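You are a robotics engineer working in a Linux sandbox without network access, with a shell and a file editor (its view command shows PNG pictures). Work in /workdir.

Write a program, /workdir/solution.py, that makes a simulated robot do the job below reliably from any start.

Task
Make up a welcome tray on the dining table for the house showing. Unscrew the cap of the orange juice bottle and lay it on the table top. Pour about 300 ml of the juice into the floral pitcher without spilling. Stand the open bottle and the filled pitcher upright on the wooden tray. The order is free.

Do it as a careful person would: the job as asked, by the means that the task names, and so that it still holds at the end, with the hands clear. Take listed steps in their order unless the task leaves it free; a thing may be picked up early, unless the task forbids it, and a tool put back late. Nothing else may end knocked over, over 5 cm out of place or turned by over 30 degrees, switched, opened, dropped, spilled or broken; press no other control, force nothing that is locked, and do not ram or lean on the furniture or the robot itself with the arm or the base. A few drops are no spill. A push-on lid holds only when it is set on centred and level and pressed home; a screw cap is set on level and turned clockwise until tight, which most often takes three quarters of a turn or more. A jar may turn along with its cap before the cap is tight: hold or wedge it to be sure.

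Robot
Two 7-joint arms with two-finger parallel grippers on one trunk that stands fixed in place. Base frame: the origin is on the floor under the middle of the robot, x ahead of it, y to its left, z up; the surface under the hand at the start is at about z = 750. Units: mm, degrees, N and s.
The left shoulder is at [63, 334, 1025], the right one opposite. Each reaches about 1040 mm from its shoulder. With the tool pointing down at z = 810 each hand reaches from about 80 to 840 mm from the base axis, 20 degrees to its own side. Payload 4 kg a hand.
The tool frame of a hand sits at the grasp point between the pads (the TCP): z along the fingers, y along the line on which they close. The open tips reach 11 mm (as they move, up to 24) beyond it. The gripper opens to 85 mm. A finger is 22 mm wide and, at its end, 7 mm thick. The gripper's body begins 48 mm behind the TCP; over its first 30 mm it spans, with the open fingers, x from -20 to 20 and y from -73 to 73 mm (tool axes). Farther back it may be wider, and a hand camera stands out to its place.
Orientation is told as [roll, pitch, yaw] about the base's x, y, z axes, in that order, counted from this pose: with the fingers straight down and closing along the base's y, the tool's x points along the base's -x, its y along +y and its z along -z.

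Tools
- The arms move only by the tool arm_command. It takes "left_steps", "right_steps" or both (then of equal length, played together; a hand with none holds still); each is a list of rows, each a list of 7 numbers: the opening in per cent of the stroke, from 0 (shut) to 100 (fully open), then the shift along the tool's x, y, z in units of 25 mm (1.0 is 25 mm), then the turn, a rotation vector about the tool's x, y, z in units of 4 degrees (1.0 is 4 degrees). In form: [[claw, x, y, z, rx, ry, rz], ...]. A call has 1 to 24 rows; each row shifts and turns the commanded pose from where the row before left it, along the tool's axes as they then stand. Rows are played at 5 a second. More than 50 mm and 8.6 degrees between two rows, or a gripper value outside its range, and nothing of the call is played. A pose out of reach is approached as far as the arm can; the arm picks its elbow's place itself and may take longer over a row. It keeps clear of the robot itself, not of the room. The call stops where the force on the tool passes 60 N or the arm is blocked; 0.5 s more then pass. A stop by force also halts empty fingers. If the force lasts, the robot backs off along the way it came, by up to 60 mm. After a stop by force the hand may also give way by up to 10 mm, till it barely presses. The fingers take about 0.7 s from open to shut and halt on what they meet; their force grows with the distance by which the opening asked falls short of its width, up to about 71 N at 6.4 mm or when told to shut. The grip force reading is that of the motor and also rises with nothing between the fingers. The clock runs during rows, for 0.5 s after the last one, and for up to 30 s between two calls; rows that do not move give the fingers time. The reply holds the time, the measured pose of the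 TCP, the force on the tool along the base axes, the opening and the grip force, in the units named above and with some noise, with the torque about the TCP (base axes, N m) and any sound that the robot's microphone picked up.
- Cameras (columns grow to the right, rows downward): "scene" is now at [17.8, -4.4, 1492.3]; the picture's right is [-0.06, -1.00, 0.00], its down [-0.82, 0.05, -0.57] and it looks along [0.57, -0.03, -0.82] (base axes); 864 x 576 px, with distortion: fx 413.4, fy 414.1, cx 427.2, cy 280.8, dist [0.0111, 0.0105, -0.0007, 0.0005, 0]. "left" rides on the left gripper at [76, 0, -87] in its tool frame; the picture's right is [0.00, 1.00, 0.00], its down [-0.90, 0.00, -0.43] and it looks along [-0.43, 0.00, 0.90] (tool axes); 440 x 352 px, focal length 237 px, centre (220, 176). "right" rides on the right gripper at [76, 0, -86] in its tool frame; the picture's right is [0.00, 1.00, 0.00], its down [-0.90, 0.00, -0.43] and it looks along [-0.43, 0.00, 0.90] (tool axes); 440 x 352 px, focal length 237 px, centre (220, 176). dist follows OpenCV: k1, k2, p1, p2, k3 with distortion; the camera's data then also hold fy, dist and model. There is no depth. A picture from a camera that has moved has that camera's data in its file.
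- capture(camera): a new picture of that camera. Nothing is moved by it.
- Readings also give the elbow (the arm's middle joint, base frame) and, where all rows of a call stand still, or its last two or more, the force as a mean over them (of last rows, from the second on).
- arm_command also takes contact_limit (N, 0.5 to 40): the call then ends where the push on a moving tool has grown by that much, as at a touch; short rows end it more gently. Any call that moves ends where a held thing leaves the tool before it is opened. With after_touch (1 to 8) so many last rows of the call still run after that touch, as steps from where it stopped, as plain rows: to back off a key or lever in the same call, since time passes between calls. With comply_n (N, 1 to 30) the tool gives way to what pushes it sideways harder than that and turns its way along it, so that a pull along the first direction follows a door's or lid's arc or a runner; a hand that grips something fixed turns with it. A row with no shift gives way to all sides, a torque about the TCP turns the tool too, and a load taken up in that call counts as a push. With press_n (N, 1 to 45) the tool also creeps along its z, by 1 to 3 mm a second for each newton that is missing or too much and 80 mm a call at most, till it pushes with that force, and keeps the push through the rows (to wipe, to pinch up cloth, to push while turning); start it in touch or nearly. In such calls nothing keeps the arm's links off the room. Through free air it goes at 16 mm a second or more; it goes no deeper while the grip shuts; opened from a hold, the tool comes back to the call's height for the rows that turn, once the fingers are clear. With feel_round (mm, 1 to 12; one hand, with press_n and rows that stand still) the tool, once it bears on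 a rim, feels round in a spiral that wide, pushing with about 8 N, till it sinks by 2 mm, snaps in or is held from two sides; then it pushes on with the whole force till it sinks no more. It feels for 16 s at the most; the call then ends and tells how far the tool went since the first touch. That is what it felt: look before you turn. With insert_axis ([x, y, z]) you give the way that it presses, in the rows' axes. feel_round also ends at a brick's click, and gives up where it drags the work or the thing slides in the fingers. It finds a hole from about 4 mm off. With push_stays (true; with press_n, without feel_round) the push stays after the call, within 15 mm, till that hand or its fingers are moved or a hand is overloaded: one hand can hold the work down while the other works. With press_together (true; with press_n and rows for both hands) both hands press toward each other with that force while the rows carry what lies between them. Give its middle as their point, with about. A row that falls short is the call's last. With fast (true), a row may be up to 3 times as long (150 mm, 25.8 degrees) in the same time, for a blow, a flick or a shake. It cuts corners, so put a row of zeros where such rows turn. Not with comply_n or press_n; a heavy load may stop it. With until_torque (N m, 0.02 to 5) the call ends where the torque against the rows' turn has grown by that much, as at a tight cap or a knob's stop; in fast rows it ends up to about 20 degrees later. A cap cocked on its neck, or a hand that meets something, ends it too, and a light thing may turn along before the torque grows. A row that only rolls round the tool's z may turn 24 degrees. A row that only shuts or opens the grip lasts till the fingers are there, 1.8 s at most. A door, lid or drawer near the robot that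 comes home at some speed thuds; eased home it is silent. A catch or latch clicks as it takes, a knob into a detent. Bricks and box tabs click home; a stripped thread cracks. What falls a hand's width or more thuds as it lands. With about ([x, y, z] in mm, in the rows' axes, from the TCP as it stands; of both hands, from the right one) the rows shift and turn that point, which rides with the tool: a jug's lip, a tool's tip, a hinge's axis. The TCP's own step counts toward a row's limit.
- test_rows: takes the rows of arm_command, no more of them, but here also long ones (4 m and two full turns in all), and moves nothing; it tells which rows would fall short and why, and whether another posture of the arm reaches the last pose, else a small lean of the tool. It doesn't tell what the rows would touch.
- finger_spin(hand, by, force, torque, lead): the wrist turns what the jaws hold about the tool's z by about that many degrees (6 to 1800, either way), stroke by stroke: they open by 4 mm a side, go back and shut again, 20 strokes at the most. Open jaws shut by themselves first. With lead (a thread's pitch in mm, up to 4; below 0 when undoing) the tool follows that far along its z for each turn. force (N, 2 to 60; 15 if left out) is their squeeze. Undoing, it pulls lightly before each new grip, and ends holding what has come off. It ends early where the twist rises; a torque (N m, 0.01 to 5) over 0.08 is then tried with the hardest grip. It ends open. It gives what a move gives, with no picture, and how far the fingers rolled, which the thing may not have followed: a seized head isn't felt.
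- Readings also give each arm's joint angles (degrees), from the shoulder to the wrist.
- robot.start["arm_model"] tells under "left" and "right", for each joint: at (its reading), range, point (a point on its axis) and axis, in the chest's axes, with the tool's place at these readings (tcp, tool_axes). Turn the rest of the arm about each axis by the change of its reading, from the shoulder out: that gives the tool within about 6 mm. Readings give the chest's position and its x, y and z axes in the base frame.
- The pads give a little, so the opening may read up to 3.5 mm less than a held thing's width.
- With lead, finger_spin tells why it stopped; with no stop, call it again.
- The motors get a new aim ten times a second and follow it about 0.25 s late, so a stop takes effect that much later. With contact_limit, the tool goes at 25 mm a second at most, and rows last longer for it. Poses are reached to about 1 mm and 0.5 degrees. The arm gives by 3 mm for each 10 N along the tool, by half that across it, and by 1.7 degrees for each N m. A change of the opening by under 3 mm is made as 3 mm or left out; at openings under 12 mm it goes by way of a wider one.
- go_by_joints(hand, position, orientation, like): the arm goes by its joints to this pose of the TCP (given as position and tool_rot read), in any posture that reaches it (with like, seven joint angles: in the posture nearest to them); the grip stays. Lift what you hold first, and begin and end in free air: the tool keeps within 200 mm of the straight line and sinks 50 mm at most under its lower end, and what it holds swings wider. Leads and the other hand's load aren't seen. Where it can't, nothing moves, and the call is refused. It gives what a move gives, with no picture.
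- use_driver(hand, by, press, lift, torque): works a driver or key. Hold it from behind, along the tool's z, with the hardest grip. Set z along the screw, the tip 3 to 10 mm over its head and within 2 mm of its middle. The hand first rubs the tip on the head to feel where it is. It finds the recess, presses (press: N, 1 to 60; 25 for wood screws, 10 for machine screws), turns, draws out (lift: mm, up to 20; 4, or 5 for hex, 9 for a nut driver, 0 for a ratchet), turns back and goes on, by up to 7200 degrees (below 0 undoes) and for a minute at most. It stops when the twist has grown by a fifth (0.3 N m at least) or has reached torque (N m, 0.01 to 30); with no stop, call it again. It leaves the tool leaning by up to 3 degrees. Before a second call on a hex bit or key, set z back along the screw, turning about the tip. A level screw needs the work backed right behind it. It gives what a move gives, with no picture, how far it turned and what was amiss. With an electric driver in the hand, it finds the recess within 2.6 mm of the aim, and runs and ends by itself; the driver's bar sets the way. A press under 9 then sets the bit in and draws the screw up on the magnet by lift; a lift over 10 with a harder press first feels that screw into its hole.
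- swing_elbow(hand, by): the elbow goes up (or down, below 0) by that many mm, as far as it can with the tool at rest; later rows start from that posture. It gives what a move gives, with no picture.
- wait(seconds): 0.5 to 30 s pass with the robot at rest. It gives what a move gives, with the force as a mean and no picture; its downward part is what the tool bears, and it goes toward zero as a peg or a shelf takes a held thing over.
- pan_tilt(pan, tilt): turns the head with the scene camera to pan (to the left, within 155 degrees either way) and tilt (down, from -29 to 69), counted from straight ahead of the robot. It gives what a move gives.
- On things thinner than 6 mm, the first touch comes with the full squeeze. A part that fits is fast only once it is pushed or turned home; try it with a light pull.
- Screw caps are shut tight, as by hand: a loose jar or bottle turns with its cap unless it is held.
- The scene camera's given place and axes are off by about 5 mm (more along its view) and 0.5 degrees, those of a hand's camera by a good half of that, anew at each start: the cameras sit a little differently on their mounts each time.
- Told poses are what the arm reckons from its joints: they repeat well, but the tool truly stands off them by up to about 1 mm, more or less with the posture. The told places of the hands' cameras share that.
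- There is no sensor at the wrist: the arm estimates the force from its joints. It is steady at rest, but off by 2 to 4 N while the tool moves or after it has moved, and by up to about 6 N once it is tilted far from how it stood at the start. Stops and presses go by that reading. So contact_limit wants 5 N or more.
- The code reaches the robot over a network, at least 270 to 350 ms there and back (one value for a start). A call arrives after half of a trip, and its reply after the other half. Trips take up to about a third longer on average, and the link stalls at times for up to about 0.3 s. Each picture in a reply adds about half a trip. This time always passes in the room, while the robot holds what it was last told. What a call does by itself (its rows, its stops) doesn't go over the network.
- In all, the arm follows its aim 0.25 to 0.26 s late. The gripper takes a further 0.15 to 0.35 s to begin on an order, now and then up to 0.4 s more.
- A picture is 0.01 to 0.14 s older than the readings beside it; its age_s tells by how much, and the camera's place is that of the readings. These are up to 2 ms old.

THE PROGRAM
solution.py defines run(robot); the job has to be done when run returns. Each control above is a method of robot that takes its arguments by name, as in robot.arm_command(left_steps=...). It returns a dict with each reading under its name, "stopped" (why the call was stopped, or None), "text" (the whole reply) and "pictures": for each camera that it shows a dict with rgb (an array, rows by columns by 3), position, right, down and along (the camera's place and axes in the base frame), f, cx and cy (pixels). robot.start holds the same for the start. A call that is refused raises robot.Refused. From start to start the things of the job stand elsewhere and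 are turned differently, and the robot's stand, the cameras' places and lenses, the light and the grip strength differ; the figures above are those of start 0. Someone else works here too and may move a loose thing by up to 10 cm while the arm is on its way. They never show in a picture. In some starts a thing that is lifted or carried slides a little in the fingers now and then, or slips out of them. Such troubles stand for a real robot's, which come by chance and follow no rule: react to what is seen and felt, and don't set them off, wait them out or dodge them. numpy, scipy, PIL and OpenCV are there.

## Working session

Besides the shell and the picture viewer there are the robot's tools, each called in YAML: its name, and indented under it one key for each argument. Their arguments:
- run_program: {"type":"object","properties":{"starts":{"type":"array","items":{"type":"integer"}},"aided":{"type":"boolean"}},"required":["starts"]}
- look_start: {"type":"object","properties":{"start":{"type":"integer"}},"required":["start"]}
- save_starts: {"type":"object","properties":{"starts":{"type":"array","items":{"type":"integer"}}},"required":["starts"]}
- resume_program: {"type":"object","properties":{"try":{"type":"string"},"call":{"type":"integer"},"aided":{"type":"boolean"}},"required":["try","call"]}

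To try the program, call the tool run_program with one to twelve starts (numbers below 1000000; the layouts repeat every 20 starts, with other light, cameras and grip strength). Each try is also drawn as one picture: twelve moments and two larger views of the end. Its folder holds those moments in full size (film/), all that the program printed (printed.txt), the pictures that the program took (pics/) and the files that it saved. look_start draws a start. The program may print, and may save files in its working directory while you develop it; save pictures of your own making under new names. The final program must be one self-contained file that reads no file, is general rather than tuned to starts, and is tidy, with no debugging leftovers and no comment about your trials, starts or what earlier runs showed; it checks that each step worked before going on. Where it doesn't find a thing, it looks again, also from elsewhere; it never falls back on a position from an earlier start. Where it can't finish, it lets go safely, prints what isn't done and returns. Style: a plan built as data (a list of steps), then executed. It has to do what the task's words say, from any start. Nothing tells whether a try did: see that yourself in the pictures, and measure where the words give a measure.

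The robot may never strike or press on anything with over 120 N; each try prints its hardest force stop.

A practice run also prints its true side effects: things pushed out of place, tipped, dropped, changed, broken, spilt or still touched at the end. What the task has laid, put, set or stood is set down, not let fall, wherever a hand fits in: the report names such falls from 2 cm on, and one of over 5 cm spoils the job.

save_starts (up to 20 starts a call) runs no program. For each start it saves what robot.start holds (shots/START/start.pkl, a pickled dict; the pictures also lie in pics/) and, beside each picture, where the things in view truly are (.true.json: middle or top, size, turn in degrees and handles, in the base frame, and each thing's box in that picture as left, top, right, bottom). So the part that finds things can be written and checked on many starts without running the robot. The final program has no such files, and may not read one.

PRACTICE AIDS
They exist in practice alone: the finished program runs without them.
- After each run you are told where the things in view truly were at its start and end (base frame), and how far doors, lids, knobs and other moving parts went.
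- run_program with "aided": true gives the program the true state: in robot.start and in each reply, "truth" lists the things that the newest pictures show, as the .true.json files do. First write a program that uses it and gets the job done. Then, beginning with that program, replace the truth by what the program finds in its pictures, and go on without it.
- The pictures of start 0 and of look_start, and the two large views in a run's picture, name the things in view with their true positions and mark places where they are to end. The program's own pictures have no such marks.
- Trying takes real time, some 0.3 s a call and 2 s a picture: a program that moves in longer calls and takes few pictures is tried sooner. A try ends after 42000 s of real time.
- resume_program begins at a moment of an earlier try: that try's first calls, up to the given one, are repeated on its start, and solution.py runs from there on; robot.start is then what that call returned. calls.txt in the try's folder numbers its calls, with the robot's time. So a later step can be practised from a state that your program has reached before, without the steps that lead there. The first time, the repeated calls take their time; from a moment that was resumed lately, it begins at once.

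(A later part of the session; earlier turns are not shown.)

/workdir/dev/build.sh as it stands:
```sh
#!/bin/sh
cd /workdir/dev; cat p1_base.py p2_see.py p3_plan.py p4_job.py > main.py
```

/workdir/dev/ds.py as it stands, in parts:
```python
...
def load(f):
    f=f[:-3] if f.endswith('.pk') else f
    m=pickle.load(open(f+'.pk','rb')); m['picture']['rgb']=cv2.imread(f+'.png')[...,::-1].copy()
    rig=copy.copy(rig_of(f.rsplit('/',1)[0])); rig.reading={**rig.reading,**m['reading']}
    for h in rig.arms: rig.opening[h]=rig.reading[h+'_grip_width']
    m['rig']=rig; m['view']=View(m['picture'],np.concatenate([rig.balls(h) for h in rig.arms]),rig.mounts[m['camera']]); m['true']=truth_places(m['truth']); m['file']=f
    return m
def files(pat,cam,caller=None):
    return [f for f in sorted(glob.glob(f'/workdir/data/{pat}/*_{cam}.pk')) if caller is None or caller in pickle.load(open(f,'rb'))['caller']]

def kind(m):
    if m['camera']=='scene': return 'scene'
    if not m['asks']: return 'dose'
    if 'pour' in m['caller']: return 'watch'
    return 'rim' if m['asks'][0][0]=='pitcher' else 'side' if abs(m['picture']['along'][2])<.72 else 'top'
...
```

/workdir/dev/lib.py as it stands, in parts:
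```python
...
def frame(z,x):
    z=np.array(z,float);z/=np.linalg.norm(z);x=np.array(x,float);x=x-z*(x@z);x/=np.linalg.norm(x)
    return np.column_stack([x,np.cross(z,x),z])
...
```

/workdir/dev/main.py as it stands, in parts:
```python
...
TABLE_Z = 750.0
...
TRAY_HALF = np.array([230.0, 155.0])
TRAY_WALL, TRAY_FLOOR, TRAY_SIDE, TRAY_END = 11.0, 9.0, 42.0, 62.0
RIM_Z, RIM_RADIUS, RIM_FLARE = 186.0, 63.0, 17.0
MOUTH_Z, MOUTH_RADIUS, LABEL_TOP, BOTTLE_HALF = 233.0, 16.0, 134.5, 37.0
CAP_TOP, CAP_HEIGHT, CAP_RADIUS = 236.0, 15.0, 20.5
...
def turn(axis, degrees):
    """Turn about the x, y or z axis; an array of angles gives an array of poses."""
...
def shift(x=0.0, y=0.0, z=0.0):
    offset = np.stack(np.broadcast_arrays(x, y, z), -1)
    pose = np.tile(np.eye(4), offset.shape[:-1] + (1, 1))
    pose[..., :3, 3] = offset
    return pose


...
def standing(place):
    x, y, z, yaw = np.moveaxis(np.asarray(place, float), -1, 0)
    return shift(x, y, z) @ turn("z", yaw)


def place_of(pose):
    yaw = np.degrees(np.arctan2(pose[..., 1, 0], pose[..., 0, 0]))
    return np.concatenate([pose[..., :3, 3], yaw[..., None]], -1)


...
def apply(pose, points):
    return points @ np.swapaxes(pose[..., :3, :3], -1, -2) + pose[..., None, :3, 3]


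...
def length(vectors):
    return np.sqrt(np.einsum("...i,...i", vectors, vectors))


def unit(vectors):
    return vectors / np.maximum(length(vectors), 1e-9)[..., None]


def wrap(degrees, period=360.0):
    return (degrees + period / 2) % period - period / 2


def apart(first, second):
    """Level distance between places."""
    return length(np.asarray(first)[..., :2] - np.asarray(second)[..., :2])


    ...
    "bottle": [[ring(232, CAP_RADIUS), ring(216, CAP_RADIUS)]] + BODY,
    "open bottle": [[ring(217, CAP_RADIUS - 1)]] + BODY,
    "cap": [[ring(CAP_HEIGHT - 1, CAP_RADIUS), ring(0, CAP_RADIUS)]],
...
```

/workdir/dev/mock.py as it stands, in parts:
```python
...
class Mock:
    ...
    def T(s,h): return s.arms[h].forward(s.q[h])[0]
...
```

```bash
cd /workdir/dev; cat > p2_see.py <<'E'


# ---------------------------------------------------------------- seeing

def ring(z, half, squareness=2.0, x=0.0):
    """Points on a level circle; a higher squareness pushes its corners out."""
    angles = np.radians(np.arange(-180, 180, 7.5))
    outward = np.column_stack([np.cos(angles), np.sin(angles)])
    points = half * outward / np.linalg.norm(outward, squareness, axis=1, keepdims=True)
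    return np.column_stack([points + [x, 0], np.full(len(points), z)])


def mirrored(*corners):
    return np.concatenate([np.array(corners, float) * [x, y, 1] for x in (-1, 1) for y in (-1, 1)])


def rod(first, second, radius):
    ball = unit(mirrored(*[(x, y, z) for x in (0, 1) for y in (0, 1) for z in (-1, 0, 1)]))
    return np.concatenate([ball * radius + [x, 0, z] for x, z in (first, second)])


# The bottle's wall: height, half width and squareness. The pitcher's wall and handle: radius and height.
BOTTLE_WALL = [(1, 31, 3.3), (10, 37, 3.3), (LABEL_TOP, 37, 3.3), (150, 36.5, 3.3), (165, 33, 2.8), (182, 26, 2.4), (200, 18, 2)]
PITCHER_WALL = [(50, 2), (69.5, 40), (74.5, 72), (70, 110), (60, 150)]
HANDLE = [(57, 163), (93, 163), (110, 126), (107, 66), (70, 60)]
BOTTLE_BODY = [np.concatenate([ring(*row) for row in rows]) for rows in (BOTTLE_WALL[2:], BOTTLE_WALL[:3])]
# A thing's convex parts as points, each hiding those after it; the turn after which its outline repeats,
# and the step by which a search goes through that turn.
Shape = namedtuple("Shape", "parts period step")
SHAPES = {
    "tray": Shape([mirrored((*TRAY_HALF, 0), (*TRAY_HALF, TRAY_SIDE), (TRAY_HALF[0], 60, TRAY_END))], 180, 6),
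    "pitcher": Shape([np.r_[ring(RIM_Z, RIM_RADIUS), ring(RIM_Z, 19, x=-64)],
                      np.concatenate([ring(z, radius) for radius, z in PITCHER_WALL])]
                     + [rod(first, second, 6) for first, second in zip(HANDLE, HANDLE[1:])], 360, 24),
    "bottle": Shape([np.r_[ring(232, CAP_RADIUS), ring(216, CAP_RADIUS)]] + BOTTLE_BODY, 90, 23),
    "open bottle": Shape([ring(217, CAP_RADIUS - 1)] + BOTTLE_BODY, 90, 23),
    "cap": Shape([np.r_[ring(CAP_HEIGHT - 1, CAP_RADIUS), ring(0, CAP_RADIUS)]], 360, 360),
}
# The light edges and the faces of the open pads, in the tool frame.
PADS = [np.array([(x, side * y, z) for x, y in corners for z in (-26.5, 11)])
        for corners in (((11, 44.7), (11, 50)), ((11, 42.6), (-11, 42.6))) for side in (-1, 1)]
# The juice in the pitcher: its radius as it appears at this height, and the ml that this stands for.
DISC_Z, DISC_RADII, DISC_ML = 38.0, (42, 50, 53.2, 62, 65.2, 68.5), (0, 105, 160, 300, 350, 540)

Match = namedtuple("Match", "score pose shown")


def middle(parts, pose):
    return apply(pose, np.concatenate(parts)).mean(0)


def best(matches):
    return max(matches, key=lambda match: match.score)


class View:
    """A picture with its camera, and the balls that may hide things from it."""

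    def __init__(self, picture, blockers=np.zeros((0, 4)), mount=np.zeros(3)):
        self.axes = np.array([picture["right"], picture["down"], picture["along"]], float)
        self.position = picture["position"] + mount @ self.axes
        self.focal = np.array([picture["f"], picture.get("fy", picture["f"])])
        self.centre = np.array([picture["cx"], picture["cy"]]) - 0.5
        self.distortion = picture.get("dist", np.zeros(5))
        self.blockers = blockers[(blockers[:, :3] - self.position) @ self.axes[2] > blockers[:, 3] + 20]
        self.logs = cv2.GaussianBlur(np.log(np.asarray(picture["rgb"], np.float32) + 15), (0, 0), 0.8)
        across, down = (cv2.Sobel(self.logs, -1, dx, 1 - dx, scale=1 / 8) for dx in (1, 0))
        xx, xy, yy = (product.sum(-1) for product in (across * across, across * down, down * down))
        # Colour edges as vectors at twice their normal's angle, nearly of length one where the edge is clear.
        self.edges = np.dstack([xx - yy, 2 * xy]) / (xx + yy + 0.08 ** 2)[..., None]

    def project(self, points):
        local = ((points - self.position) @ self.axes.T).astype(np.float32)
        x, y = np.moveaxis(local[..., :2] / np.maximum(local[..., 2:], 5), -1, 0)
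        k1, k2, p1, p2, k3 = np.float32(self.distortion)
        square = np.minimum(x * x + y * y, 3)
        gain = 1 + square * (k1 + square * (k2 + square * k3)) + 2 * (p1 * y + p2 * x)
        return np.stack([x * gain + p2 * square, y * gain + p1 * square], -1) * np.float32(self.focal) + np.float32(self.centre)

    def sample(self, image, points):
        """The image's values at rows of points."""
        return cv2.remap(image, self.project(points), None, cv2.INTER_LINEAR)

    def shows(self, points):
        pixels, rays = self.project(points), points - self.position
        offsets = self.blockers[:, :3] - self.position
        along = unit(rays) @ offsets.T
        blocked = (length(offsets) ** 2 - along ** 2 < self.blockers[:, 3] ** 2) & (along < length(rays)[:, None])
        return ((pixels > 3) & (pixels < np.array(self.logs.shape[1::-1]) - 4)).all(1) & ~blocked.any(1)

    def outline(self, parts, pose, count):
        """Points along a thing's outline, in its frame, and the edge vectors to be expected there."""
        loops = [part[cv2.convexHull(self.project(apply(pose, part)), returnPoints=False)[:, 0]] for part in parts]
        hulls = [self.project(apply(pose, loop)) for loop in loops]
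        spacing = sum(cv2.arcLength(hull, True) for hull in hulls) / count
        points, edges = [], []
        for k, (loop, hull) in enumerate(zip(loops, hulls)):
            sides = np.roll(hull, -1, 0) - hull
            ends = np.r_[0, np.cumsum(length(sides))]
            side, share = np.divmod(np.interp(np.arange(0, ends[-1] + 1e-3, spacing), ends, np.arange(len(ends))), 1)
            side = side.astype(int) % len(loop)
            on = loop[side] + (np.roll(loop, -1, 0) - loop)[side] * share[:, None]
            bare = [all(cv2.pointPolygonTest(other, pixel, True) < -1 for other in hulls[:k])
                    for pixel in self.project(apply(pose, on)).tolist()]
            x, y = unit(sides[side]).T
            points.append(on[bare])
            edges.append(np.column_stack([y * y - x * x, -2 * x * y])[bare])
        return np.concatenate(points), np.concatenate(edges)

    def softened(self, pose, blur):
        scale = self.focal[0] / length(pose[:3, 3] - self.position)
        return cv2.GaussianBlur(self.edges, (0, 0), max(scale * blur, 0.7))

    def best_of(self, poses, parts, field, count):
        """Of poses close to the first one, the one in which the parts' outline best meets the edges."""
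        points, edges = self.outline(parts, poses[0], count)
        shown = self.shows(apply(poses[0], points))
        totals = self.sample(field, apply(poses, points)).reshape(len(poses), -1) @ (edges * shown[:, None]).ravel()
        return Match(totals.max() / np.sqrt(max(shown.sum(), 1) * len(shown)), poses[totals.argmax()], shown.mean())

    def fit(self, parts, pose, reach, swing, depth):
        """The best match near the pose: shifted in its own plane, turned in it, and moved along the line of sight."""
        random, sight = np.random.default_rng(0), unit(middle(parts, pose) - self.position)
        for count in (300, 200, 150, 100, 100, 100):
            x, y, away = np.vstack([np.zeros(3), random.uniform(-1, 1, (count, 3))]).T
            poses = shift(*np.outer(sight, away * depth)) @ pose @ shift(x * reach, y * reach)
            field = self.softened(pose, reach / 8)
            match = best(self.best_of(poses @ turn("z", yaw), parts, field, 200) for yaw in {*np.linspace(-swing, swing, 5)})
            pose, reach, swing, depth = match.pose, reach * 0.55, swing * 0.6, depth * 0.7
        return match

    def find(self, shape, near=None):
        """The best match within 100 mm of a place, or anywhere on the table."""
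        if near is None:
            seeds = [(x, y, TABLE_Z, yaw) for x in range(330, 1000, 200) for y in range(-450, 450, 200)
                     for yaw in range(0, shape.period, shape.step)]
        else:
            seeds = [near + [0, 0, 0, side * shape.step] for side in (0, -1, 1)]
        across = np.array(sorted(range(-100, 101, 10), key=abs))
        patch, field = shift(*np.meshgrid(across, across)).reshape(-1, 4, 4), self.softened(standing(seeds[len(seeds) // 2]), 5)
        rough = sorted((self.best_of(patch @ standing(seed), shape.parts, field, 80) for seed in seeds), key=lambda match: -match.score)
        poses = [match.pose for match in rough[:8]] if near is None else [rough[0].pose, standing(near)]
        depth = length(poses[0][:3, 3] - self.position) / 60
        return best(self.fit(shape.parts, pose, 16, shape.step, depth) for pose in poses)

    def grounded(self, parts, pose, height):
        """The place at this height in which a thing looks as it does in the pose."""
        sight = middle(parts, pose) - self.position
        return place_of(shift(*sight * (height - pose[2, 3]) / sight[2]) @ pose)

    def level_evidence(self, bottle):
        """For each of LEVELS, how much the bottle's far wall looks as if the juice stood there.

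        The juice ends in an orange edge; the topmost edge is the juice's or the label's, whichever is higher.
        """
        heights, halves, squareness = np.transpose(BOTTLE_WALL)
        arcs = np.stack([ring(z, np.interp(z, heights, halves) - 0.7, np.interp(z, heights, squareness)) for z in LEVELS])
        arcs = arcs[:, arcs[0, :, 0] > 22] * [1, 0.95, 1]
        step = self.sample(self.logs, apply(bottle, arcs - [0, 0, 0.9])) - self.sample(self.logs, apply(bottle, arcs + [0, 0, 1.6]))
        orange, edge = np.tanh((step[..., 0] - step[..., 2]) / 0.4).mean(1), np.tanh(length(step) / 0.7).mean(1)
        return orange + np.interp(np.maximum(LEVELS, LABEL_TOP), LEVELS, edge)

    def juice_in(self, pitcher):
        """The ml in the pitcher, from the size of the orange disc that is seen from above."""
        radii = np.arange(35, 80, 0.25)
        spokes = np.stack([ring(DISC_Z, radius) for radius in radii], 1)
        orange = self.sample(self.logs, apply(standing(pitcher), spokes)) @ [1, 0, -1]
        drop = orange[:, :-12] - orange[:, 12:]
        radius = np.median(radii[6:-6][drop.argmax(1)].reshape(2, -1).mean(0))
        return np.interp(radius, DISC_RADII, DISC_ML) * (np.median(drop.max(1)) > 0.2)


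LEVELS = np.arange(85, 180, 0.5)
E
./build.sh; cat > t7.py <<'E'
from ds import *
for d in sorted(glob.glob('/workdir/data/'+(sys.argv[1] if len(sys.argv)>1 else '0*'))):
    s=d.split('/')[-1]; out=[]
    for f in files(s,'right'):
        m=pickle.load(open(f,'rb')); k=kind(m)
        if k not in('side','dose'): continue
        m=load(f); v=m['view']
        if k=='dose': B=m['rig'].pose('right')@np.linalg.inv(m['held']['right'][1])
        else: B=standing(v.grounded(SHAPES['bottle'].parts,v.find(SHAPES['bottle'],m['asks'][0][1]).pose,m['true']['bottle'][2]))
        pr=v.level_evidence(B); L=LEVELS[pr.argmax()]; far=np.abs(LEVELS-L)>4
        out.append(f"{L}:{pr.max():.2f}/{LEVELS[far][pr[far].argmax()]:.0f}:{pr[far].max():.2f}")
        if k=='dose': break
    print(s,*out[-3:],sep='   ')
E
python3 t7.py
cat > t11.py <<'E'
from ds import *
import time
rng=np.random.default_rng(0); R={}; FA={}; T=Counter()
part=int(sys.argv[1]); pat=sys.argv[2] if len(sys.argv)>2 else '010*'
for f in sorted(glob.glob(f'/workdir/data/{pat}/*_*.pk')):
    m=pickle.load(open(f,'rb')); k=kind(m)
    if k=='dose' or (k=='scene')!=part: continue
    m=load(f); v=m['view']
    for n,near in m['asks']:
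        key='open bottle' if n=='bottle' and not m['capped'] else n; true=m['true'][n]; S=SHAPES[key]
        for rep in range(3):
            a=rng.uniform(0,7); r=(rng.uniform(0,22),rng.uniform(40,100),220)[rep]
            g=true+np.r_[r*np.cos(a),r*np.sin(a),0,rng.uniform(-10,10)*(0.3 if n=='tray' else 1)]; t=time.process_time()
            x=v.find(S,g); T[k,key]=time.process_time()-t; p=v.grounded(S.parts,x.pose,true[2]); e=p-true; e[3]=wrap(e[3],S.period)
            if rep:
                if apart(p,true)>(30 if part else 8): FA.setdefault((k,key,rep),[]).append(round(x.score*100))
                continue
            a=unit((true[:3]-v.position)*[1,1,0]) if k!='top' else unit(v.axes[1]*[-1,-1,0]); 
            R.setdefault((k,key),[]).append((e[:3]@a,np.cross(a,e[:3])[2],e[3],x.score*100,x.pose[2,3]-true[2]))
            if apart(p,true)>(25 if part else 4) or abs(e[3])>(15 if k=='top' else 7) or x.score<.45: print(k,key,f[-18:],e,round(x.score,2),round(x.shown,2))
for k,x in R.items():
    x=np.array(x); print(k,len(x),'mean',x.mean(0),'sd',x.std(0),'min score',x[:,3].min().round(),'cpu',round(T[k],2))
for k,x in FA.items(): print(k,len(x),sorted(x)[::-1][:8])
E
export OMP_NUM_THREADS=1; time (python3 t11.py 0 > ../v/1.txt & python3 t11.py 1 > ../v/2.txt; wait); cat ../v/1.txt ../v/2.txt | cut -c1-150
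```

```text
007_start0   123.5:0.53/85:0.40   124.5:1.13/146:0.71   124.0:1.12/178:0.68
007_start3   118.5:0.47/114:0.46   99.0:0.79/104:0.63   85.0:0.85/93:0.65
010_start1   115.5:1.06/156:0.96   115.5:1.24/156:0.92   115.0:1.66/135:1.25
010_start2   111.5:1.14/107:0.94   111.5:1.13/107:0.93   135.5:1.48/130:1.15
010_start4   130.0:1.23/162:0.80   130.0:1.24/162:0.77   128.5:1.38/134:1.17
010_start5   138.5:1.47/92:0.61   138.5:1.44/92:0.63   138.5:1.82/108:0.63
010_start6   126.0:1.13/164:0.94   126.0:1.16/162:0.94   125.0:1.62/134:1.28
010_start7   119.5:0.74/115:0.57   119.5:0.75/115:0.49   156.0:1.38/152:0.43
010_start8   140.0:1.20/90:0.63   140.0:1.23/90:0.62   139.5:1.34/156:0.39
010_start9   148.5:1.02/108:0.90   148.5:1.01/108:0.93   147.5:1.52/180:0.61
('rim', 'pitcher') 26 mean [-0.6 -0.4  0.  61.5 -0.7] sd [0.9 0.8 0.5 4.  1. ] min score 56.0 cpu 0.19
('side', 'bottle') 32 mean [-0.  -0.2 -1.5 58.3  1.5] sd [1.5 0.6 2.2 7.1 1.7] min score 46.0 cpu 0.16
('top', 'bottle') 30 mean [-1.2 -0.7 -0.5 68.7 -4.7] sd [0.8 0.7 3.6 6.4 3.1] min score 57.0 cpu 0.14
('watch', 'pitcher') 8 mean [ 0.5 -0.1 -0.  81.4 -0. ] sd [0.7 1.3 0.6 4.2 0.7] min score 75.0 cpu 0.15
('rim', 'pitcher', 2) 26 [36, 25, 21, 20, 20, 19, 18, 18]
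('side', 'bottle', 2) 32 [37, 27, 21, 20, 19, 19, 17, 17]
('top', 'bottle', 2) 30 [24, 22, 22, 21, 20, 20, 17, 17]
('watch', 'pitcher', 2) 8 [24, 23, 14, 13, 12, 11, 11, 10]
('side', 'bottle', 1) 2 [30, 12]
scene pitcher tart1/118_scene.pk [ -1.4  37.1   0.  -71. ] 0.3 0.55
scene pitcher tart6/134_scene.pk [-10.4   1.4   0.    0.2] 0.36 0.54
scene tray tart8/133_scene.pk [-1.6  5.9  0.  -0.4] 0.44 0.65
('scene', 'tray') 44 mean [-2.7  0.3  0.  69.4 -5.1] sd [7.2 6.7 0.5 9.3 8.7] min score 44.0 cpu 0.14
('scene', 'pitcher') 44 mean [-2.7  0.5 -1.6 67.  -0.1] sd [ 7.7  7.7 10.6  9.9  9. ] min score 30.0 cpu 0.17
('scene', 'bottle') 19 mean [-2.6 -0.2 -0.1 80.5  2.6] sd [6.9 4.5 2.9 2.4 4.5] min score 73.0 cpu 0.15
('scene', 'open bottle') 8 mean [-5.5 -0.1  0.4 61.9 -1.3] sd [8.8 6.6 2.  4.6 8.4] min score 54.0 cpu 0.16
('scene', 'tray', 2) 44 [56, 53, 51, 51, 50, 50, 50, 50]
('scene', 'pitcher', 2) 44 [34, 29, 27, 27, 25, 24, 24, 23]
('scene', 'bottle', 2) 19 [33, 29, 26, 26, 25, 23, 22, 21]
('scene', 'open bottle', 2) 8 [44, 25, 20, 19, 19, 15, 12, 10]
('scene', 'tray', 1) 1 [43]
real	0m56.782s
user	1m42.328s
sys	0m0.339s
```

```bash
cd /workdir; ls dev; wc -l dev/p*.py; cat dev/p1_base.py
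```

```text
__pycache__
ba.py
build.sh
ds.py
elb.py
k0.py
lib.py
lv.py
main.py
mk.sh
mock.py
mont.py
p1_base.py
p2_see.py
p3_plan.py
p4_job.py
rect.py
room.py
shape.py
t1.py
t10.py
t11.py
t12.py
t2.py
t3.py
t4.py
t5.py
t6.py
t7.py
t8.py
t9.py
wrap.py
  270 dev/p1_base.py
  173 dev/p2_see.py
  337 dev/p3_plan.py
  310 dev/p4_job.py
 1090 total
"""Make up a welcome tray: pitcher onto the tray, cap off, 300 ml poured, bottle onto the tray.

Units are mm, degrees, N and ml, in the robot's base frame. A pose is a 4 x 4 matrix. A place is
[x, y, z, yaw] of the middle of a thing's foot; the pitcher's yaw points along its handle.
"""
from collections import Counter, namedtuple

import cv2
import numpy as np
from scipy.spatial.transform import Rotation

# ---------------------------------------------------------------- the things and the robot

TABLE_Z = 750.0
SERVING = 300.0

TRAY_HALF = np.array([230.0, 155.0])
TRAY_WALL, TRAY_FLOOR, TRAY_SIDE, TRAY_END = 11.0, 9.0, 42.0, 62.0

RIM_Z, RIM_RADIUS, RIM_FLARE = 186.0, 63.0, 17.0

MOUTH_Z, MOUTH_RADIUS, LABEL_TOP, BOTTLE_HALF = 233.0, 16.0, 134.5, 37.0
CAP_TOP, CAP_HEIGHT, CAP_RADIUS = 236.0, 15.0, 20.5

# Each thing as upright rounded boxes: middle along its x, half length, half width, rounding, top.
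SOLIDS = {
    "tray": [(0, 230, 155, 0, TRAY_SIDE), (224, 6, 155, 0, TRAY_END), (-224, 6, 155, 0, TRAY_END)],
    "pitcher": [(0, 0, 0, 64, RIM_Z), (0, 0, 0, 74, 130), (75, 35, 0, 8, 172), (-52, 0, 0, 31, RIM_Z)],
    "bottle": [(0, 17, 17, 20, 165), (0, 0, 0, 30, 195), (0, 0, 0, 22, CAP_TOP)],
    "cap": [(0, 0, 0, 21, CAP_HEIGHT)],
}
# Each thing as balls (x, y, z, radius), for when it is carried.
BALLS = {
    "pitcher": [(0, 0, 72, 75), (0, 0, 160, 68), (-58, 0, 175, 28), (92, 0, 145, 26), (92, 0, 85, 26)],
    "bottle": [(0, 0, z, 41) for z in (25, 65, 105, 135)] + [(0, 0, 175, 30), (0, 0, 198, 21), (0, 0, 218, 19)],
    "cap": [(0, 0, 8, 21)],
}
# The hand as balls in the tool frame: body, camera, wrist module, knuckles and fingers.
HAND_BALLS = np.array(
    [(0, 0, -75, 34), (0, 0, -115, 42), (0, 0, -160, 44), (-40, 0, -98, 24), (82, 0, -98, 25)]
    + [(72, y, -148, 27) for y in (-24, 24)]
    + [(0, s * y, z, r) for s in (-1, 1) for y, z, r in ((56, -72, 24), (56, -40, 22), (47, -3, 15))], float)

STROKE = 85.2
UPPER_ARM, FOREARM, WRIST_TO_TCP = 420.8, 314.4, 309.5
JOINT_RESERVE = np.array([[12, 8, 12, 22, 12, 8, 12], [12, 8, 12, 6, 12, 8, 12]], float).T
# An arm with a full bottle as masses (kg) at elbow, wrist and TCP, and what its shoulder holds without sagging (N m).
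LOADED_MASSES, SHOULDER_TORQUE = np.array([1.79, 2.09, 1.73]), 33.4
# The arms stay within this box, clear of the table top, the walls and the chairs.
ROOM = np.array([[-260, -950, TABLE_Z], [1080, 685, 2200]], float)
# The head on its mast and the two arms' columns, as balls.
TRUNK = np.array([(-45, 0, z, 55) for z in range(800, 1500, 100)] + [(0, 0, 1500, 100)]
                 + [(60, y, z, 55) for y in (-330, 330) for z in (790, 870, 950)], float)


class Trouble(Exception):
    """A step did not go as planned."""


# ---------------------------------------------------------------- poses

def turn(axis, degrees):
    """Turn about the x, y or z axis; an array of angles gives an array of poses."""
    angle = np.radians(degrees)
    i, j = {"x": (1, 2), "y": (2, 0), "z": (0, 1)}[axis]
    pose = np.tile(np.eye(4), np.shape(angle) + (1, 1))
    pose[..., i, i] = pose[..., j, j] = np.cos(angle)
    pose[..., j, i], pose[..., i, j] = np.sin(angle), -np.sin(angle)
    return pose


def shift(x=0.0, y=0.0, z=0.0):
    offset = np.stack(np.broadcast_arrays(x, y, z), -1)
    pose = np.tile(np.eye(4), offset.shape[:-1] + (1, 1))
    pose[..., :3, 3] = offset
    return pose


def raised(pose, by):
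    return shift(z=by) @ pose


def standing(place):
    x, y, z, yaw = np.moveaxis(np.asarray(place, float), -1, 0)
    return shift(x, y, z) @ turn("z", yaw)


def place_of(pose):
    yaw = np.degrees(np.arctan2(pose[..., 1, 0], pose[..., 0, 0]))
    return np.concatenate([pose[..., :3, 3], yaw[..., None]], -1)


def aim(heading, dip, roll=0.0):
    """Tool pointing along the heading, dipped below level; with no roll its camera is on top."""
    return turn("z", heading) @ turn("y", 90 + np.asarray(dip)) @ turn("z", 180 + np.asarray(roll))


def apply(pose, points):
    return points @ np.swapaxes(pose[..., :3, :3], -1, -2) + pose[..., None, :3, 3]


def chain(*poses):
    """Waypoints (routes, points, 4, 4) from poses, each single or one a route."""
    return np.stack(np.broadcast_arrays(*[np.reshape(p, (-1, 4, 4)) for p in poses]), 1)


def rotation_vector(rotation):
    flat = Rotation.from_matrix(rotation.reshape(-1, 3, 3)).as_rotvec(degrees=True)
    return flat.reshape(rotation.shape[:-2] + (3,))


def sweep(waypoints, step, angle, eased=False):
    """The poses along straight moves through the waypoints, without the first one."""
    poses = []
    for k in range(waypoints.shape[1] - 1):
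        first, last = waypoints[:, k], waypoints[:, k + 1]
        way = last[:, :3, 3] - first[:, :3, 3]
        spin = rotation_vector(np.swapaxes(first[:, :3, :3], 1, 2) @ last[:, :3, :3])
        count = int(max(length(way).max() / step, length(spin).max() / angle)) + 1
        for share in np.arange(1, count + 1) / count:
            share = share * share * (3 - 2 * share) if eased else share
            pose = first.copy()
            pose[:, :3, :3] = first[:, :3, :3] @ Rotation.from_rotvec(spin * share, degrees=True).as_matrix()
            pose[:, :3, 3] += way * share
            poses.append(pose)
    return np.stack(poses, 1)


def length(vectors):
    return np.sqrt(np.einsum("...i,...i", vectors, vectors))


def unit(vectors):
    return vectors / np.maximum(length(vectors), 1e-9)[..., None]


def wrap(degrees, period=360.0):
    return (degrees + period / 2) % period - period / 2


def apart(first, second):
    """Level distance between places."""
    return length(np.asarray(first)[..., :2] - np.asarray(second)[..., :2])


def balls_at(pose, balls):
    centres = apply(pose, balls[..., :3])
    return np.concatenate([centres, np.broadcast_to(balls[..., 3:], centres.shape[:-1] + (1,))], -1)


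# ---------------------------------------------------------------- kinematics

class Arm:
    """One arm's geometry. All methods work on many postures at once."""

    def __init__(self, name, start):
        model = start["arm_model"][name]
        self.name, self.side = name, 1 if name == "left" else -1
        chest = np.array(start["chest position"], float)
        self.at = np.array(model["at"], float)
        self.points, self.axes = np.array(model["point"]) + chest, unit(np.array(model["axis"], float))
        self.limits = np.array(model["range"]) + JOINT_RESERVE * [1, -1]
        self.tool = shift(*(np.array(model["tcp"]) + chest))
        self.tool[:3, :3] = Rotation.from_matrix(np.transpose(model["tool_axes"])).as_matrix()
        self.shoulder = np.array([*self.points[0, :2], self.points[1, 2]])

    def forward(self, postures):
        """Tool pose, and a point on each joint's axis with that axis."""
        pose = np.tile(np.eye(4), postures.shape[:-1] + (1, 1))
        angles = np.radians(postures - self.at)[..., None, None]
        points, axes = [], []
        for k, (point, axis) in enumerate(zip(self.points, self.axes)):
            points.append(pose[..., :3, :3] @ point + pose[..., :3, 3])
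            axes.append(pose[..., :3, :3] @ axis)
            twist = np.zeros((4, 4))
            twist[:3, :3], twist[:3, 3] = np.cross(np.eye(3), axis), np.cross(point, axis)
            angle = angles[..., k, :, :]
            pose = pose @ (np.eye(4) + np.sin(angle) * twist + (1 - np.cos(angle)) * (twist @ twist))
        return pose @ self.tool, np.stack(points, -2), np.stack(axes, -2)

    def to_wrist(self, poses):
        return poses[..., :3, 3] - WRIST_TO_TCP * poses[..., :3, 2] - self.shoulder

    def in_reach(self, poses):
        distance = length(self.to_wrist(poses))
        return (distance > 275) & (distance < 718)

    def postures(self, poses, swivel, flipped):
        """Postures for the poses, with the elbow swung outward from straight up by the swivel."""
        wrist = self.to_wrist(poses)
        distance, along = length(wrist)[:, None], unit(wrist)
        up = unit([0, 0, 1] - along * along[:, 2:])
        swivel = np.radians(swivel)[:, None]
        across = up * np.cos(swivel) + self.side * np.cross(up, along) * np.sin(swivel)
        foot = (UPPER_ARM ** 2 - FOREARM ** 2 + distance ** 2) / (2 * distance)
        elbow = along * foot + across * np.sqrt(np.maximum(UPPER_ARM ** 2 - foot ** 2, 1.0))
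        frame, angles = np.tile(np.eye(4), (len(poses), 1, 1)), []
        for link, reverse in ((elbow, elbow[:, 0] < -np.abs(elbow[:, 1])), (wrist - elbow, False),
                              (poses[:, :3, 2], flipped)):
            x, y, z = np.einsum("nij,ni->jn", frame[:, :3, :3], unit(link))
            sign = np.where(reverse, -1, 1)
            angles += [np.degrees(np.arctan2(sign * y, sign * x)), sign * np.degrees(np.arccos(z.clip(-1, 1)))]
            frame = frame @ turn("z", angles[-2]) @ turn("y", angles[-1])
        angles.append(wrap(place_of(np.swapaxes(frame, 1, 2) @ poses)[:, 3] + 180))
        side = self.side
        return self.follow(np.stack(angles, 1) * [-side, 1, side, 1, side, 1, side], chain(poses))[:, 0]

    def follow(self, postures, path):
        """The postures along a path, by the least joint motion, as the robot itself moves."""
        passed = []
        for goal in np.swapaxes(path, 0, 1):
            for _ in range(2):
                pose, points, axes = self.forward(postures)
                jacobian = np.concatenate([np.cross(axes, pose[:, None, :3, 3] - points) / 1000, axes], 2)
                spin = np.cross(pose[:, :3, :3], goal[:, :3, :3], axis=1).sum(2) / 2
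                error = np.concatenate([(goal - pose)[:, :3, 3] / 1000, spin], 1)[..., None]
                square = np.swapaxes(jacobian, 1, 2) @ jacobian + 1e-5 * np.eye(6)
                postures = postures + np.degrees(jacobian @ np.linalg.solve(square, error))[..., 0]
            passed.append(postures)
        return np.stack(passed, 1)

    def reserve(self, postures):
        """Degrees left to a joint's working limit or a locked wrist; five stand for one N m left to the shoulder."""
        pose, points, axes = self.forward(postures)
        masses = np.stack([points[..., 3, :], points[..., 5, :], pose[..., :3, 3]], -2) - self.shoulder
        torque = 9.81e-3 * np.abs(np.cross(LOADED_MASSES @ masses, axes[..., 1, :])[..., 2])
        angles = np.minimum(postures - self.limits[:, 0], self.limits[:, 1] - postures).min(-1)
        wrist = np.hypot(np.abs(postures[..., 4]) - 90, postures[..., 5]) - 22
        return np.min([angles, wrist, 5 * (SHOULDER_TORQUE - torque)], 0)

    def balls(self, postures):
        """The whole arm as balls, from the shoulder to the fingers."""
        pose, points, _ = self.forward(postures)
        joints = [points[..., 1, :], points[..., 3, :], points[..., 5, :], pose[..., :3, 3]]
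        links = [(0, share, 54) for share in np.linspace(0, 1, 7)]
        links += [(1, share, 50) for share in np.linspace(0.2, 1, 5)] + [(2, 0.17, 48), (2, 0.34, 46)]
        centres = np.stack([joints[k] + (joints[k + 1] - joints[k]) * share for k, share, _ in links], -2)
        radii = np.broadcast_to([[radius] for _, _, radius in links], centres.shape[:-1] + (1,))
        return np.concatenate([np.concatenate([centres, radii], -1), balls_at(pose, HAND_BALLS)], -2)


# ---------------------------------------------------------------- clearances

def gap_to_things(balls, places):
    """Least free space between the balls (..., ball, 4) and the things at these places."""
    gap = np.full(balls.shape[:-2], np.inf)
    for name, place in places.items():
        x, y, z = np.moveaxis(apply(np.linalg.inv(standing(place)), balls[..., :3]), -1, 0)
        for middle, half_x, half_y, rounding, top in SOLIDS[name]:
            beside = np.hypot(np.maximum(np.abs(x - middle) - half_x, 0), np.maximum(np.abs(y) - half_y, 0))
            distance = np.hypot(np.maximum(beside - rounding, 0), np.maximum(z - top, 0))
            gap = np.minimum(gap, (distance - balls[..., 3]).min(-1))
    return gap


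def gap_to_room(balls):
    inside = np.minimum(balls[..., :3] - ROOM[0], ROOM[1] - balls[..., :3]).min(-1)
    return (inside - balls[..., 3]).min(-1)


def gap_to_balls(balls, others):
    own, other = balls[..., :3], others[:, :3]
    square = (length(own) ** 2)[..., None] + length(other) ** 2 - 2 * own @ other.T
    return ((np.sqrt(np.maximum(square, 0)) - others[:, 3]).min(-1) - balls[..., 3]).min(-1)


def room_on_tray(tray, points):
    """How far the points lie inside the tray's walls."""
    local = apply(np.linalg.inv(standing(tray)), np.asarray(points, float)[..., None, :3])[..., 0, :2]
    return (TRAY_HALF - TRAY_WALL - np.abs(local)).min(-1)
```

```bash
cd /workdir; cat dev/p2_see.py
```

```text
# ---------------------------------------------------------------- seeing

def ring(z, half, squareness=2.0, x=0.0):
    """Points on a level circle; a higher squareness pushes its corners out."""
    angles = np.radians(np.arange(-180, 180, 7.5))
    outward = np.column_stack([np.cos(angles), np.sin(angles)])
    points = half * outward / np.linalg.norm(outward, squareness, axis=1, keepdims=True)
    return np.column_stack([points + [x, 0], np.full(len(points), z)])


def mirrored(*corners):
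    return np.concatenate([np.array(corners, float) * [x, y, 1] for x in (-1, 1) for y in (-1, 1)])


def rod(first, second, radius):
    ball = unit(mirrored(*[(x, y, z) for x in (0, 1) for y in (0, 1) for z in (-1, 0, 1)]))
    return np.concatenate([ball * radius + [x, 0, z] for x, z in (first, second)])


# The bottle's wall: height, half width and squareness. The pitcher's wall and handle: radius and height.
BOTTLE_WALL = [(1, 31, 3.3), (10, 37, 3.3), (LABEL_TOP, 37, 3.3), (150, 36.5, 3.3), (165, 33, 2.8), (182, 26, 2.4), (200, 18, 2)]
PITCHER_WALL = [(50, 2), (69.5, 40), (74.5, 72), (70, 110), (60, 150)]
HANDLE = [(57, 163), (93, 163), (110, 126), (107, 66), (70, 60)]
BOTTLE_BODY = [np.concatenate([ring(*row) for row in rows]) for rows in (BOTTLE_WALL[2:], BOTTLE_WALL[:3])]
# A thing's convex parts as points, each hiding those after it; the turn after which its outline repeats,
# and the step by which a search goes through that turn.
Shape = namedtuple("Shape", "parts period step")
SHAPES = {
    "tray": Shape([mirrored((*TRAY_HALF, 0), (*TRAY_HALF, TRAY_SIDE), (TRAY_HALF[0], 60, TRAY_END))], 180, 6),
    "pitcher": Shape([np.r_[ring(RIM_Z, RIM_RADIUS), ring(RIM_Z, 19, x=-64)],
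                      np.concatenate([ring(z, radius) for radius, z in PITCHER_WALL])]
                     + [rod(first, second, 6) for first, second in zip(HANDLE, HANDLE[1:])], 360, 24),
    "bottle": Shape([np.r_[ring(232, CAP_RADIUS), ring(216, CAP_RADIUS)]] + BOTTLE_BODY, 90, 23),
    "open bottle": Shape([ring(217, CAP_RADIUS - 1)] + BOTTLE_BODY, 90, 23),
    "cap": Shape([np.r_[ring(CAP_HEIGHT - 1, CAP_RADIUS), ring(0, CAP_RADIUS)]], 360, 360),
}
# The light edges and the faces of the open pads, in the tool frame.
PADS = [np.array([(x, side * y, z) for x, y in corners for z in (-26.5, 11)])
        for corners in (((11, 44.7), (11, 50)), ((11, 42.6), (-11, 42.6))) for side in (-1, 1)]
# The juice in the pitcher: its radius as it appears at this height, and the ml that this stands for.
DISC_Z, DISC_RADII, DISC_ML = 38.0, (42, 50, 53.2, 62, 65.2, 68.5), (0, 105, 160, 300, 350, 540)

Match = namedtuple("Match", "score pose shown")


def middle(parts, pose):
    return apply(pose, np.concatenate(parts)).mean(0)


def best(matches):
    return max(matches, key=lambda match: match.score)


class View:
    """A picture with its camera, and the balls that may hide things from it."""

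    def __init__(self, picture, blockers=np.zeros((0, 4)), mount=np.zeros(3)):
        self.axes = np.array([picture["right"], picture["down"], picture["along"]], float)
        self.position = picture["position"] + mount @ self.axes
        self.focal = np.array([picture["f"], picture.get("fy", picture["f"])])
        self.centre = np.array([picture["cx"], picture["cy"]]) - 0.5
        self.distortion = picture.get("dist", np.zeros(5))
        self.blockers = blockers[(blockers[:, :3] - self.position) @ self.axes[2] > blockers[:, 3] + 20]
        self.logs = cv2.GaussianBlur(np.log(np.asarray(picture["rgb"], np.float32) + 15), (0, 0), 0.8)
        across, down = (cv2.Sobel(self.logs, -1, dx, 1 - dx, scale=1 / 8) for dx in (1, 0))
        xx, xy, yy = (product.sum(-1) for product in (across * across, across * down, down * down))
        # Colour edges as vectors at twice their normal's angle, nearly of length one where the edge is clear.
        self.edges = np.dstack([xx - yy, 2 * xy]) / (xx + yy + 0.08 ** 2)[..., None]

    def project(self, points):
        local = ((points - self.position) @ self.axes.T).astype(np.float32)
        x, y = np.moveaxis(local[..., :2] / np.maximum(local[..., 2:], 5), -1, 0)
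        k1, k2, p1, p2, k3 = np.float32(self.distortion)
        square = np.minimum(x * x + y * y, 3)
        gain = 1 + square * (k1 + square * (k2 + square * k3)) + 2 * (p1 * y + p2 * x)
        return np.stack([x * gain + p2 * square, y * gain + p1 * square], -1) * np.float32(self.focal) + np.float32(self.centre)

    def sample(self, image, points):
        """The image's values at rows of points."""
        return cv2.remap(image, self.project(points), None, cv2.INTER_LINEAR)

    def shows(self, points):
        pixels, rays = self.project(points), points - self.position
        offsets = self.blockers[:, :3] - self.position
        along = unit(rays) @ offsets.T
        blocked = (length(offsets) ** 2 - along ** 2 < self.blockers[:, 3] ** 2) & (along < length(rays)[:, None])
        return ((pixels > 3) & (pixels < np.array(self.logs.shape[1::-1]) - 4)).all(1) & ~blocked.any(1)

    def outline(self, parts, pose, count):
        """Points along a thing's outline, in its frame, and the edge vectors to be expected there."""
        loops = [part[cv2.convexHull(self.project(apply(pose, part)), returnPoints=False)[:, 0]] for part in parts]
        hulls = [self.project(apply(pose, loop)) for loop in loops]
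        spacing = sum(cv2.arcLength(hull, True) for hull in hulls) / count
        points, edges = [], []
        for k, (loop, hull) in enumerate(zip(loops, hulls)):
            sides = np.roll(hull, -1, 0) - hull
            ends = np.r_[0, np.cumsum(length(sides))]
            side, share = np.divmod(np.interp(np.arange(0, ends[-1] + 1e-3, spacing), ends, np.arange(len(ends))), 1)
            side = side.astype(int) % len(loop)
            on = loop[side] + (np.roll(loop, -1, 0) - loop)[side] * share[:, None]
            bare = [all(cv2.pointPolygonTest(other, pixel, True) < -1 for other in hulls[:k])
                    for pixel in self.project(apply(pose, on)).tolist()]
            x, y = unit(sides[side]).T
            points.append(on[bare])
            edges.append(np.column_stack([y * y - x * x, -2 * x * y])[bare])
        return np.concatenate(points), np.concatenate(edges)

    def softened(self, pose, blur):
        scale = self.focal[0] / length(pose[:3, 3] - self.position)
        return cv2.GaussianBlur(self.edges, (0, 0), max(scale * blur, 0.7))

    def best_of(self, poses, parts, field, count):
        """Of poses close to the first one, the one in which the parts' outline best meets the edges."""
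        points, edges = self.outline(parts, poses[0], count)
        shown = self.shows(apply(poses[0], points))
        totals = self.sample(field, apply(poses, points)).reshape(len(poses), -1) @ (edges * shown[:, None]).ravel()
        return Match(totals.max() / np.sqrt(max(shown.sum(), 1) * len(shown)), poses[totals.argmax()], shown.mean())

    def fit(self, parts, pose, reach, swing, depth):
        """The best match near the pose: shifted in its own plane, turned in it, and moved along the line of sight."""
        random, sight = np.random.default_rng(0), unit(middle(parts, pose) - self.position)
        for count in (300, 200, 150, 100, 100, 100):
            x, y, away = np.vstack([np.zeros(3), random.uniform(-1, 1, (count, 3))]).T
            poses = shift(*np.outer(sight, away * depth)) @ pose @ shift(x * reach, y * reach)
            field = self.softened(pose, reach / 8)
            match = best(self.best_of(poses @ turn("z", yaw), parts, field, 200) for yaw in {*np.linspace(-swing, swing, 5)})
            pose, reach, swing, depth = match.pose, reach * 0.55, swing * 0.6, depth * 0.7
        return match

    def find(self, shape, near=None):
        """The best match within 100 mm of a place, or anywhere on the table."""
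        if near is None:
            seeds = [(x, y, TABLE_Z, yaw) for x in range(330, 1000, 200) for y in range(-450, 450, 200)
                     for yaw in range(0, shape.period, shape.step)]
        else:
            seeds = [near + [0, 0, 0, side * shape.step] for side in (0, -1, 1)]
        across = np.array(sorted(range(-100, 101, 10), key=abs))
        patch, field = shift(*np.meshgrid(across, across)).reshape(-1, 4, 4), self.softened(standing(seeds[len(seeds) // 2]), 5)
        rough = sorted((self.best_of(patch @ standing(seed), shape.parts, field, 80) for seed in seeds), key=lambda match: -match.score)
        poses = [match.pose for match in rough[:8]] if near is None else [rough[0].pose, standing(near)]
        depth = length(poses[0][:3, 3] - self.position) / 60
        return best(self.fit(shape.parts, pose, 16, shape.step, depth) for pose in poses)

    def grounded(self, parts, pose, height):
        """The place at this height in which a thing looks as it does in the pose."""
        sight = middle(parts, pose) - self.position
        return place_of(shift(*sight * (height - pose[2, 3]) / sight[2]) @ pose)

    def level_evidence(self, bottle):
        """For each of LEVELS, how much the bottle's far wall looks as if the juice stood there.

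        The juice ends in an orange edge; the topmost edge is the juice's or the label's, whichever is higher.
        """
        heights, halves, squareness = np.transpose(BOTTLE_WALL)
        arcs = np.stack([ring(z, np.interp(z, heights, halves) - 0.7, np.interp(z, heights, squareness)) for z in LEVELS])
        arcs = arcs[:, arcs[0, :, 0] > 22] * [1, 0.95, 1]
        step = self.sample(self.logs, apply(bottle, arcs - [0, 0, 0.9])) - self.sample(self.logs, apply(bottle, arcs + [0, 0, 1.6]))
        orange, edge = np.tanh((step[..., 0] - step[..., 2]) / 0.4).mean(1), np.tanh(length(step) / 0.7).mean(1)
        return orange + np.interp(np.maximum(LEVELS, LABEL_TOP), LEVELS, edge)

    def juice_in(self, pitcher):
        """The ml in the pitcher, from the size of the orange disc that is seen from above."""
        radii = np.arange(35, 80, 0.25)
        spokes = np.stack([ring(DISC_Z, radius) for radius in radii], 1)
        orange = self.sample(self.logs, apply(standing(pitcher), spokes)) @ [1, 0, -1]
        drop = orange[:, :-12] - orange[:, 12:]
        radius = np.median(radii[6:-6][drop.argmax(1)].reshape(2, -1).mean(0))
        return np.interp(radius, DISC_RADII, DISC_ML) * (np.median(drop.max(1)) > 0.2)


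LEVELS = np.arange(85, 180, 0.5)
```

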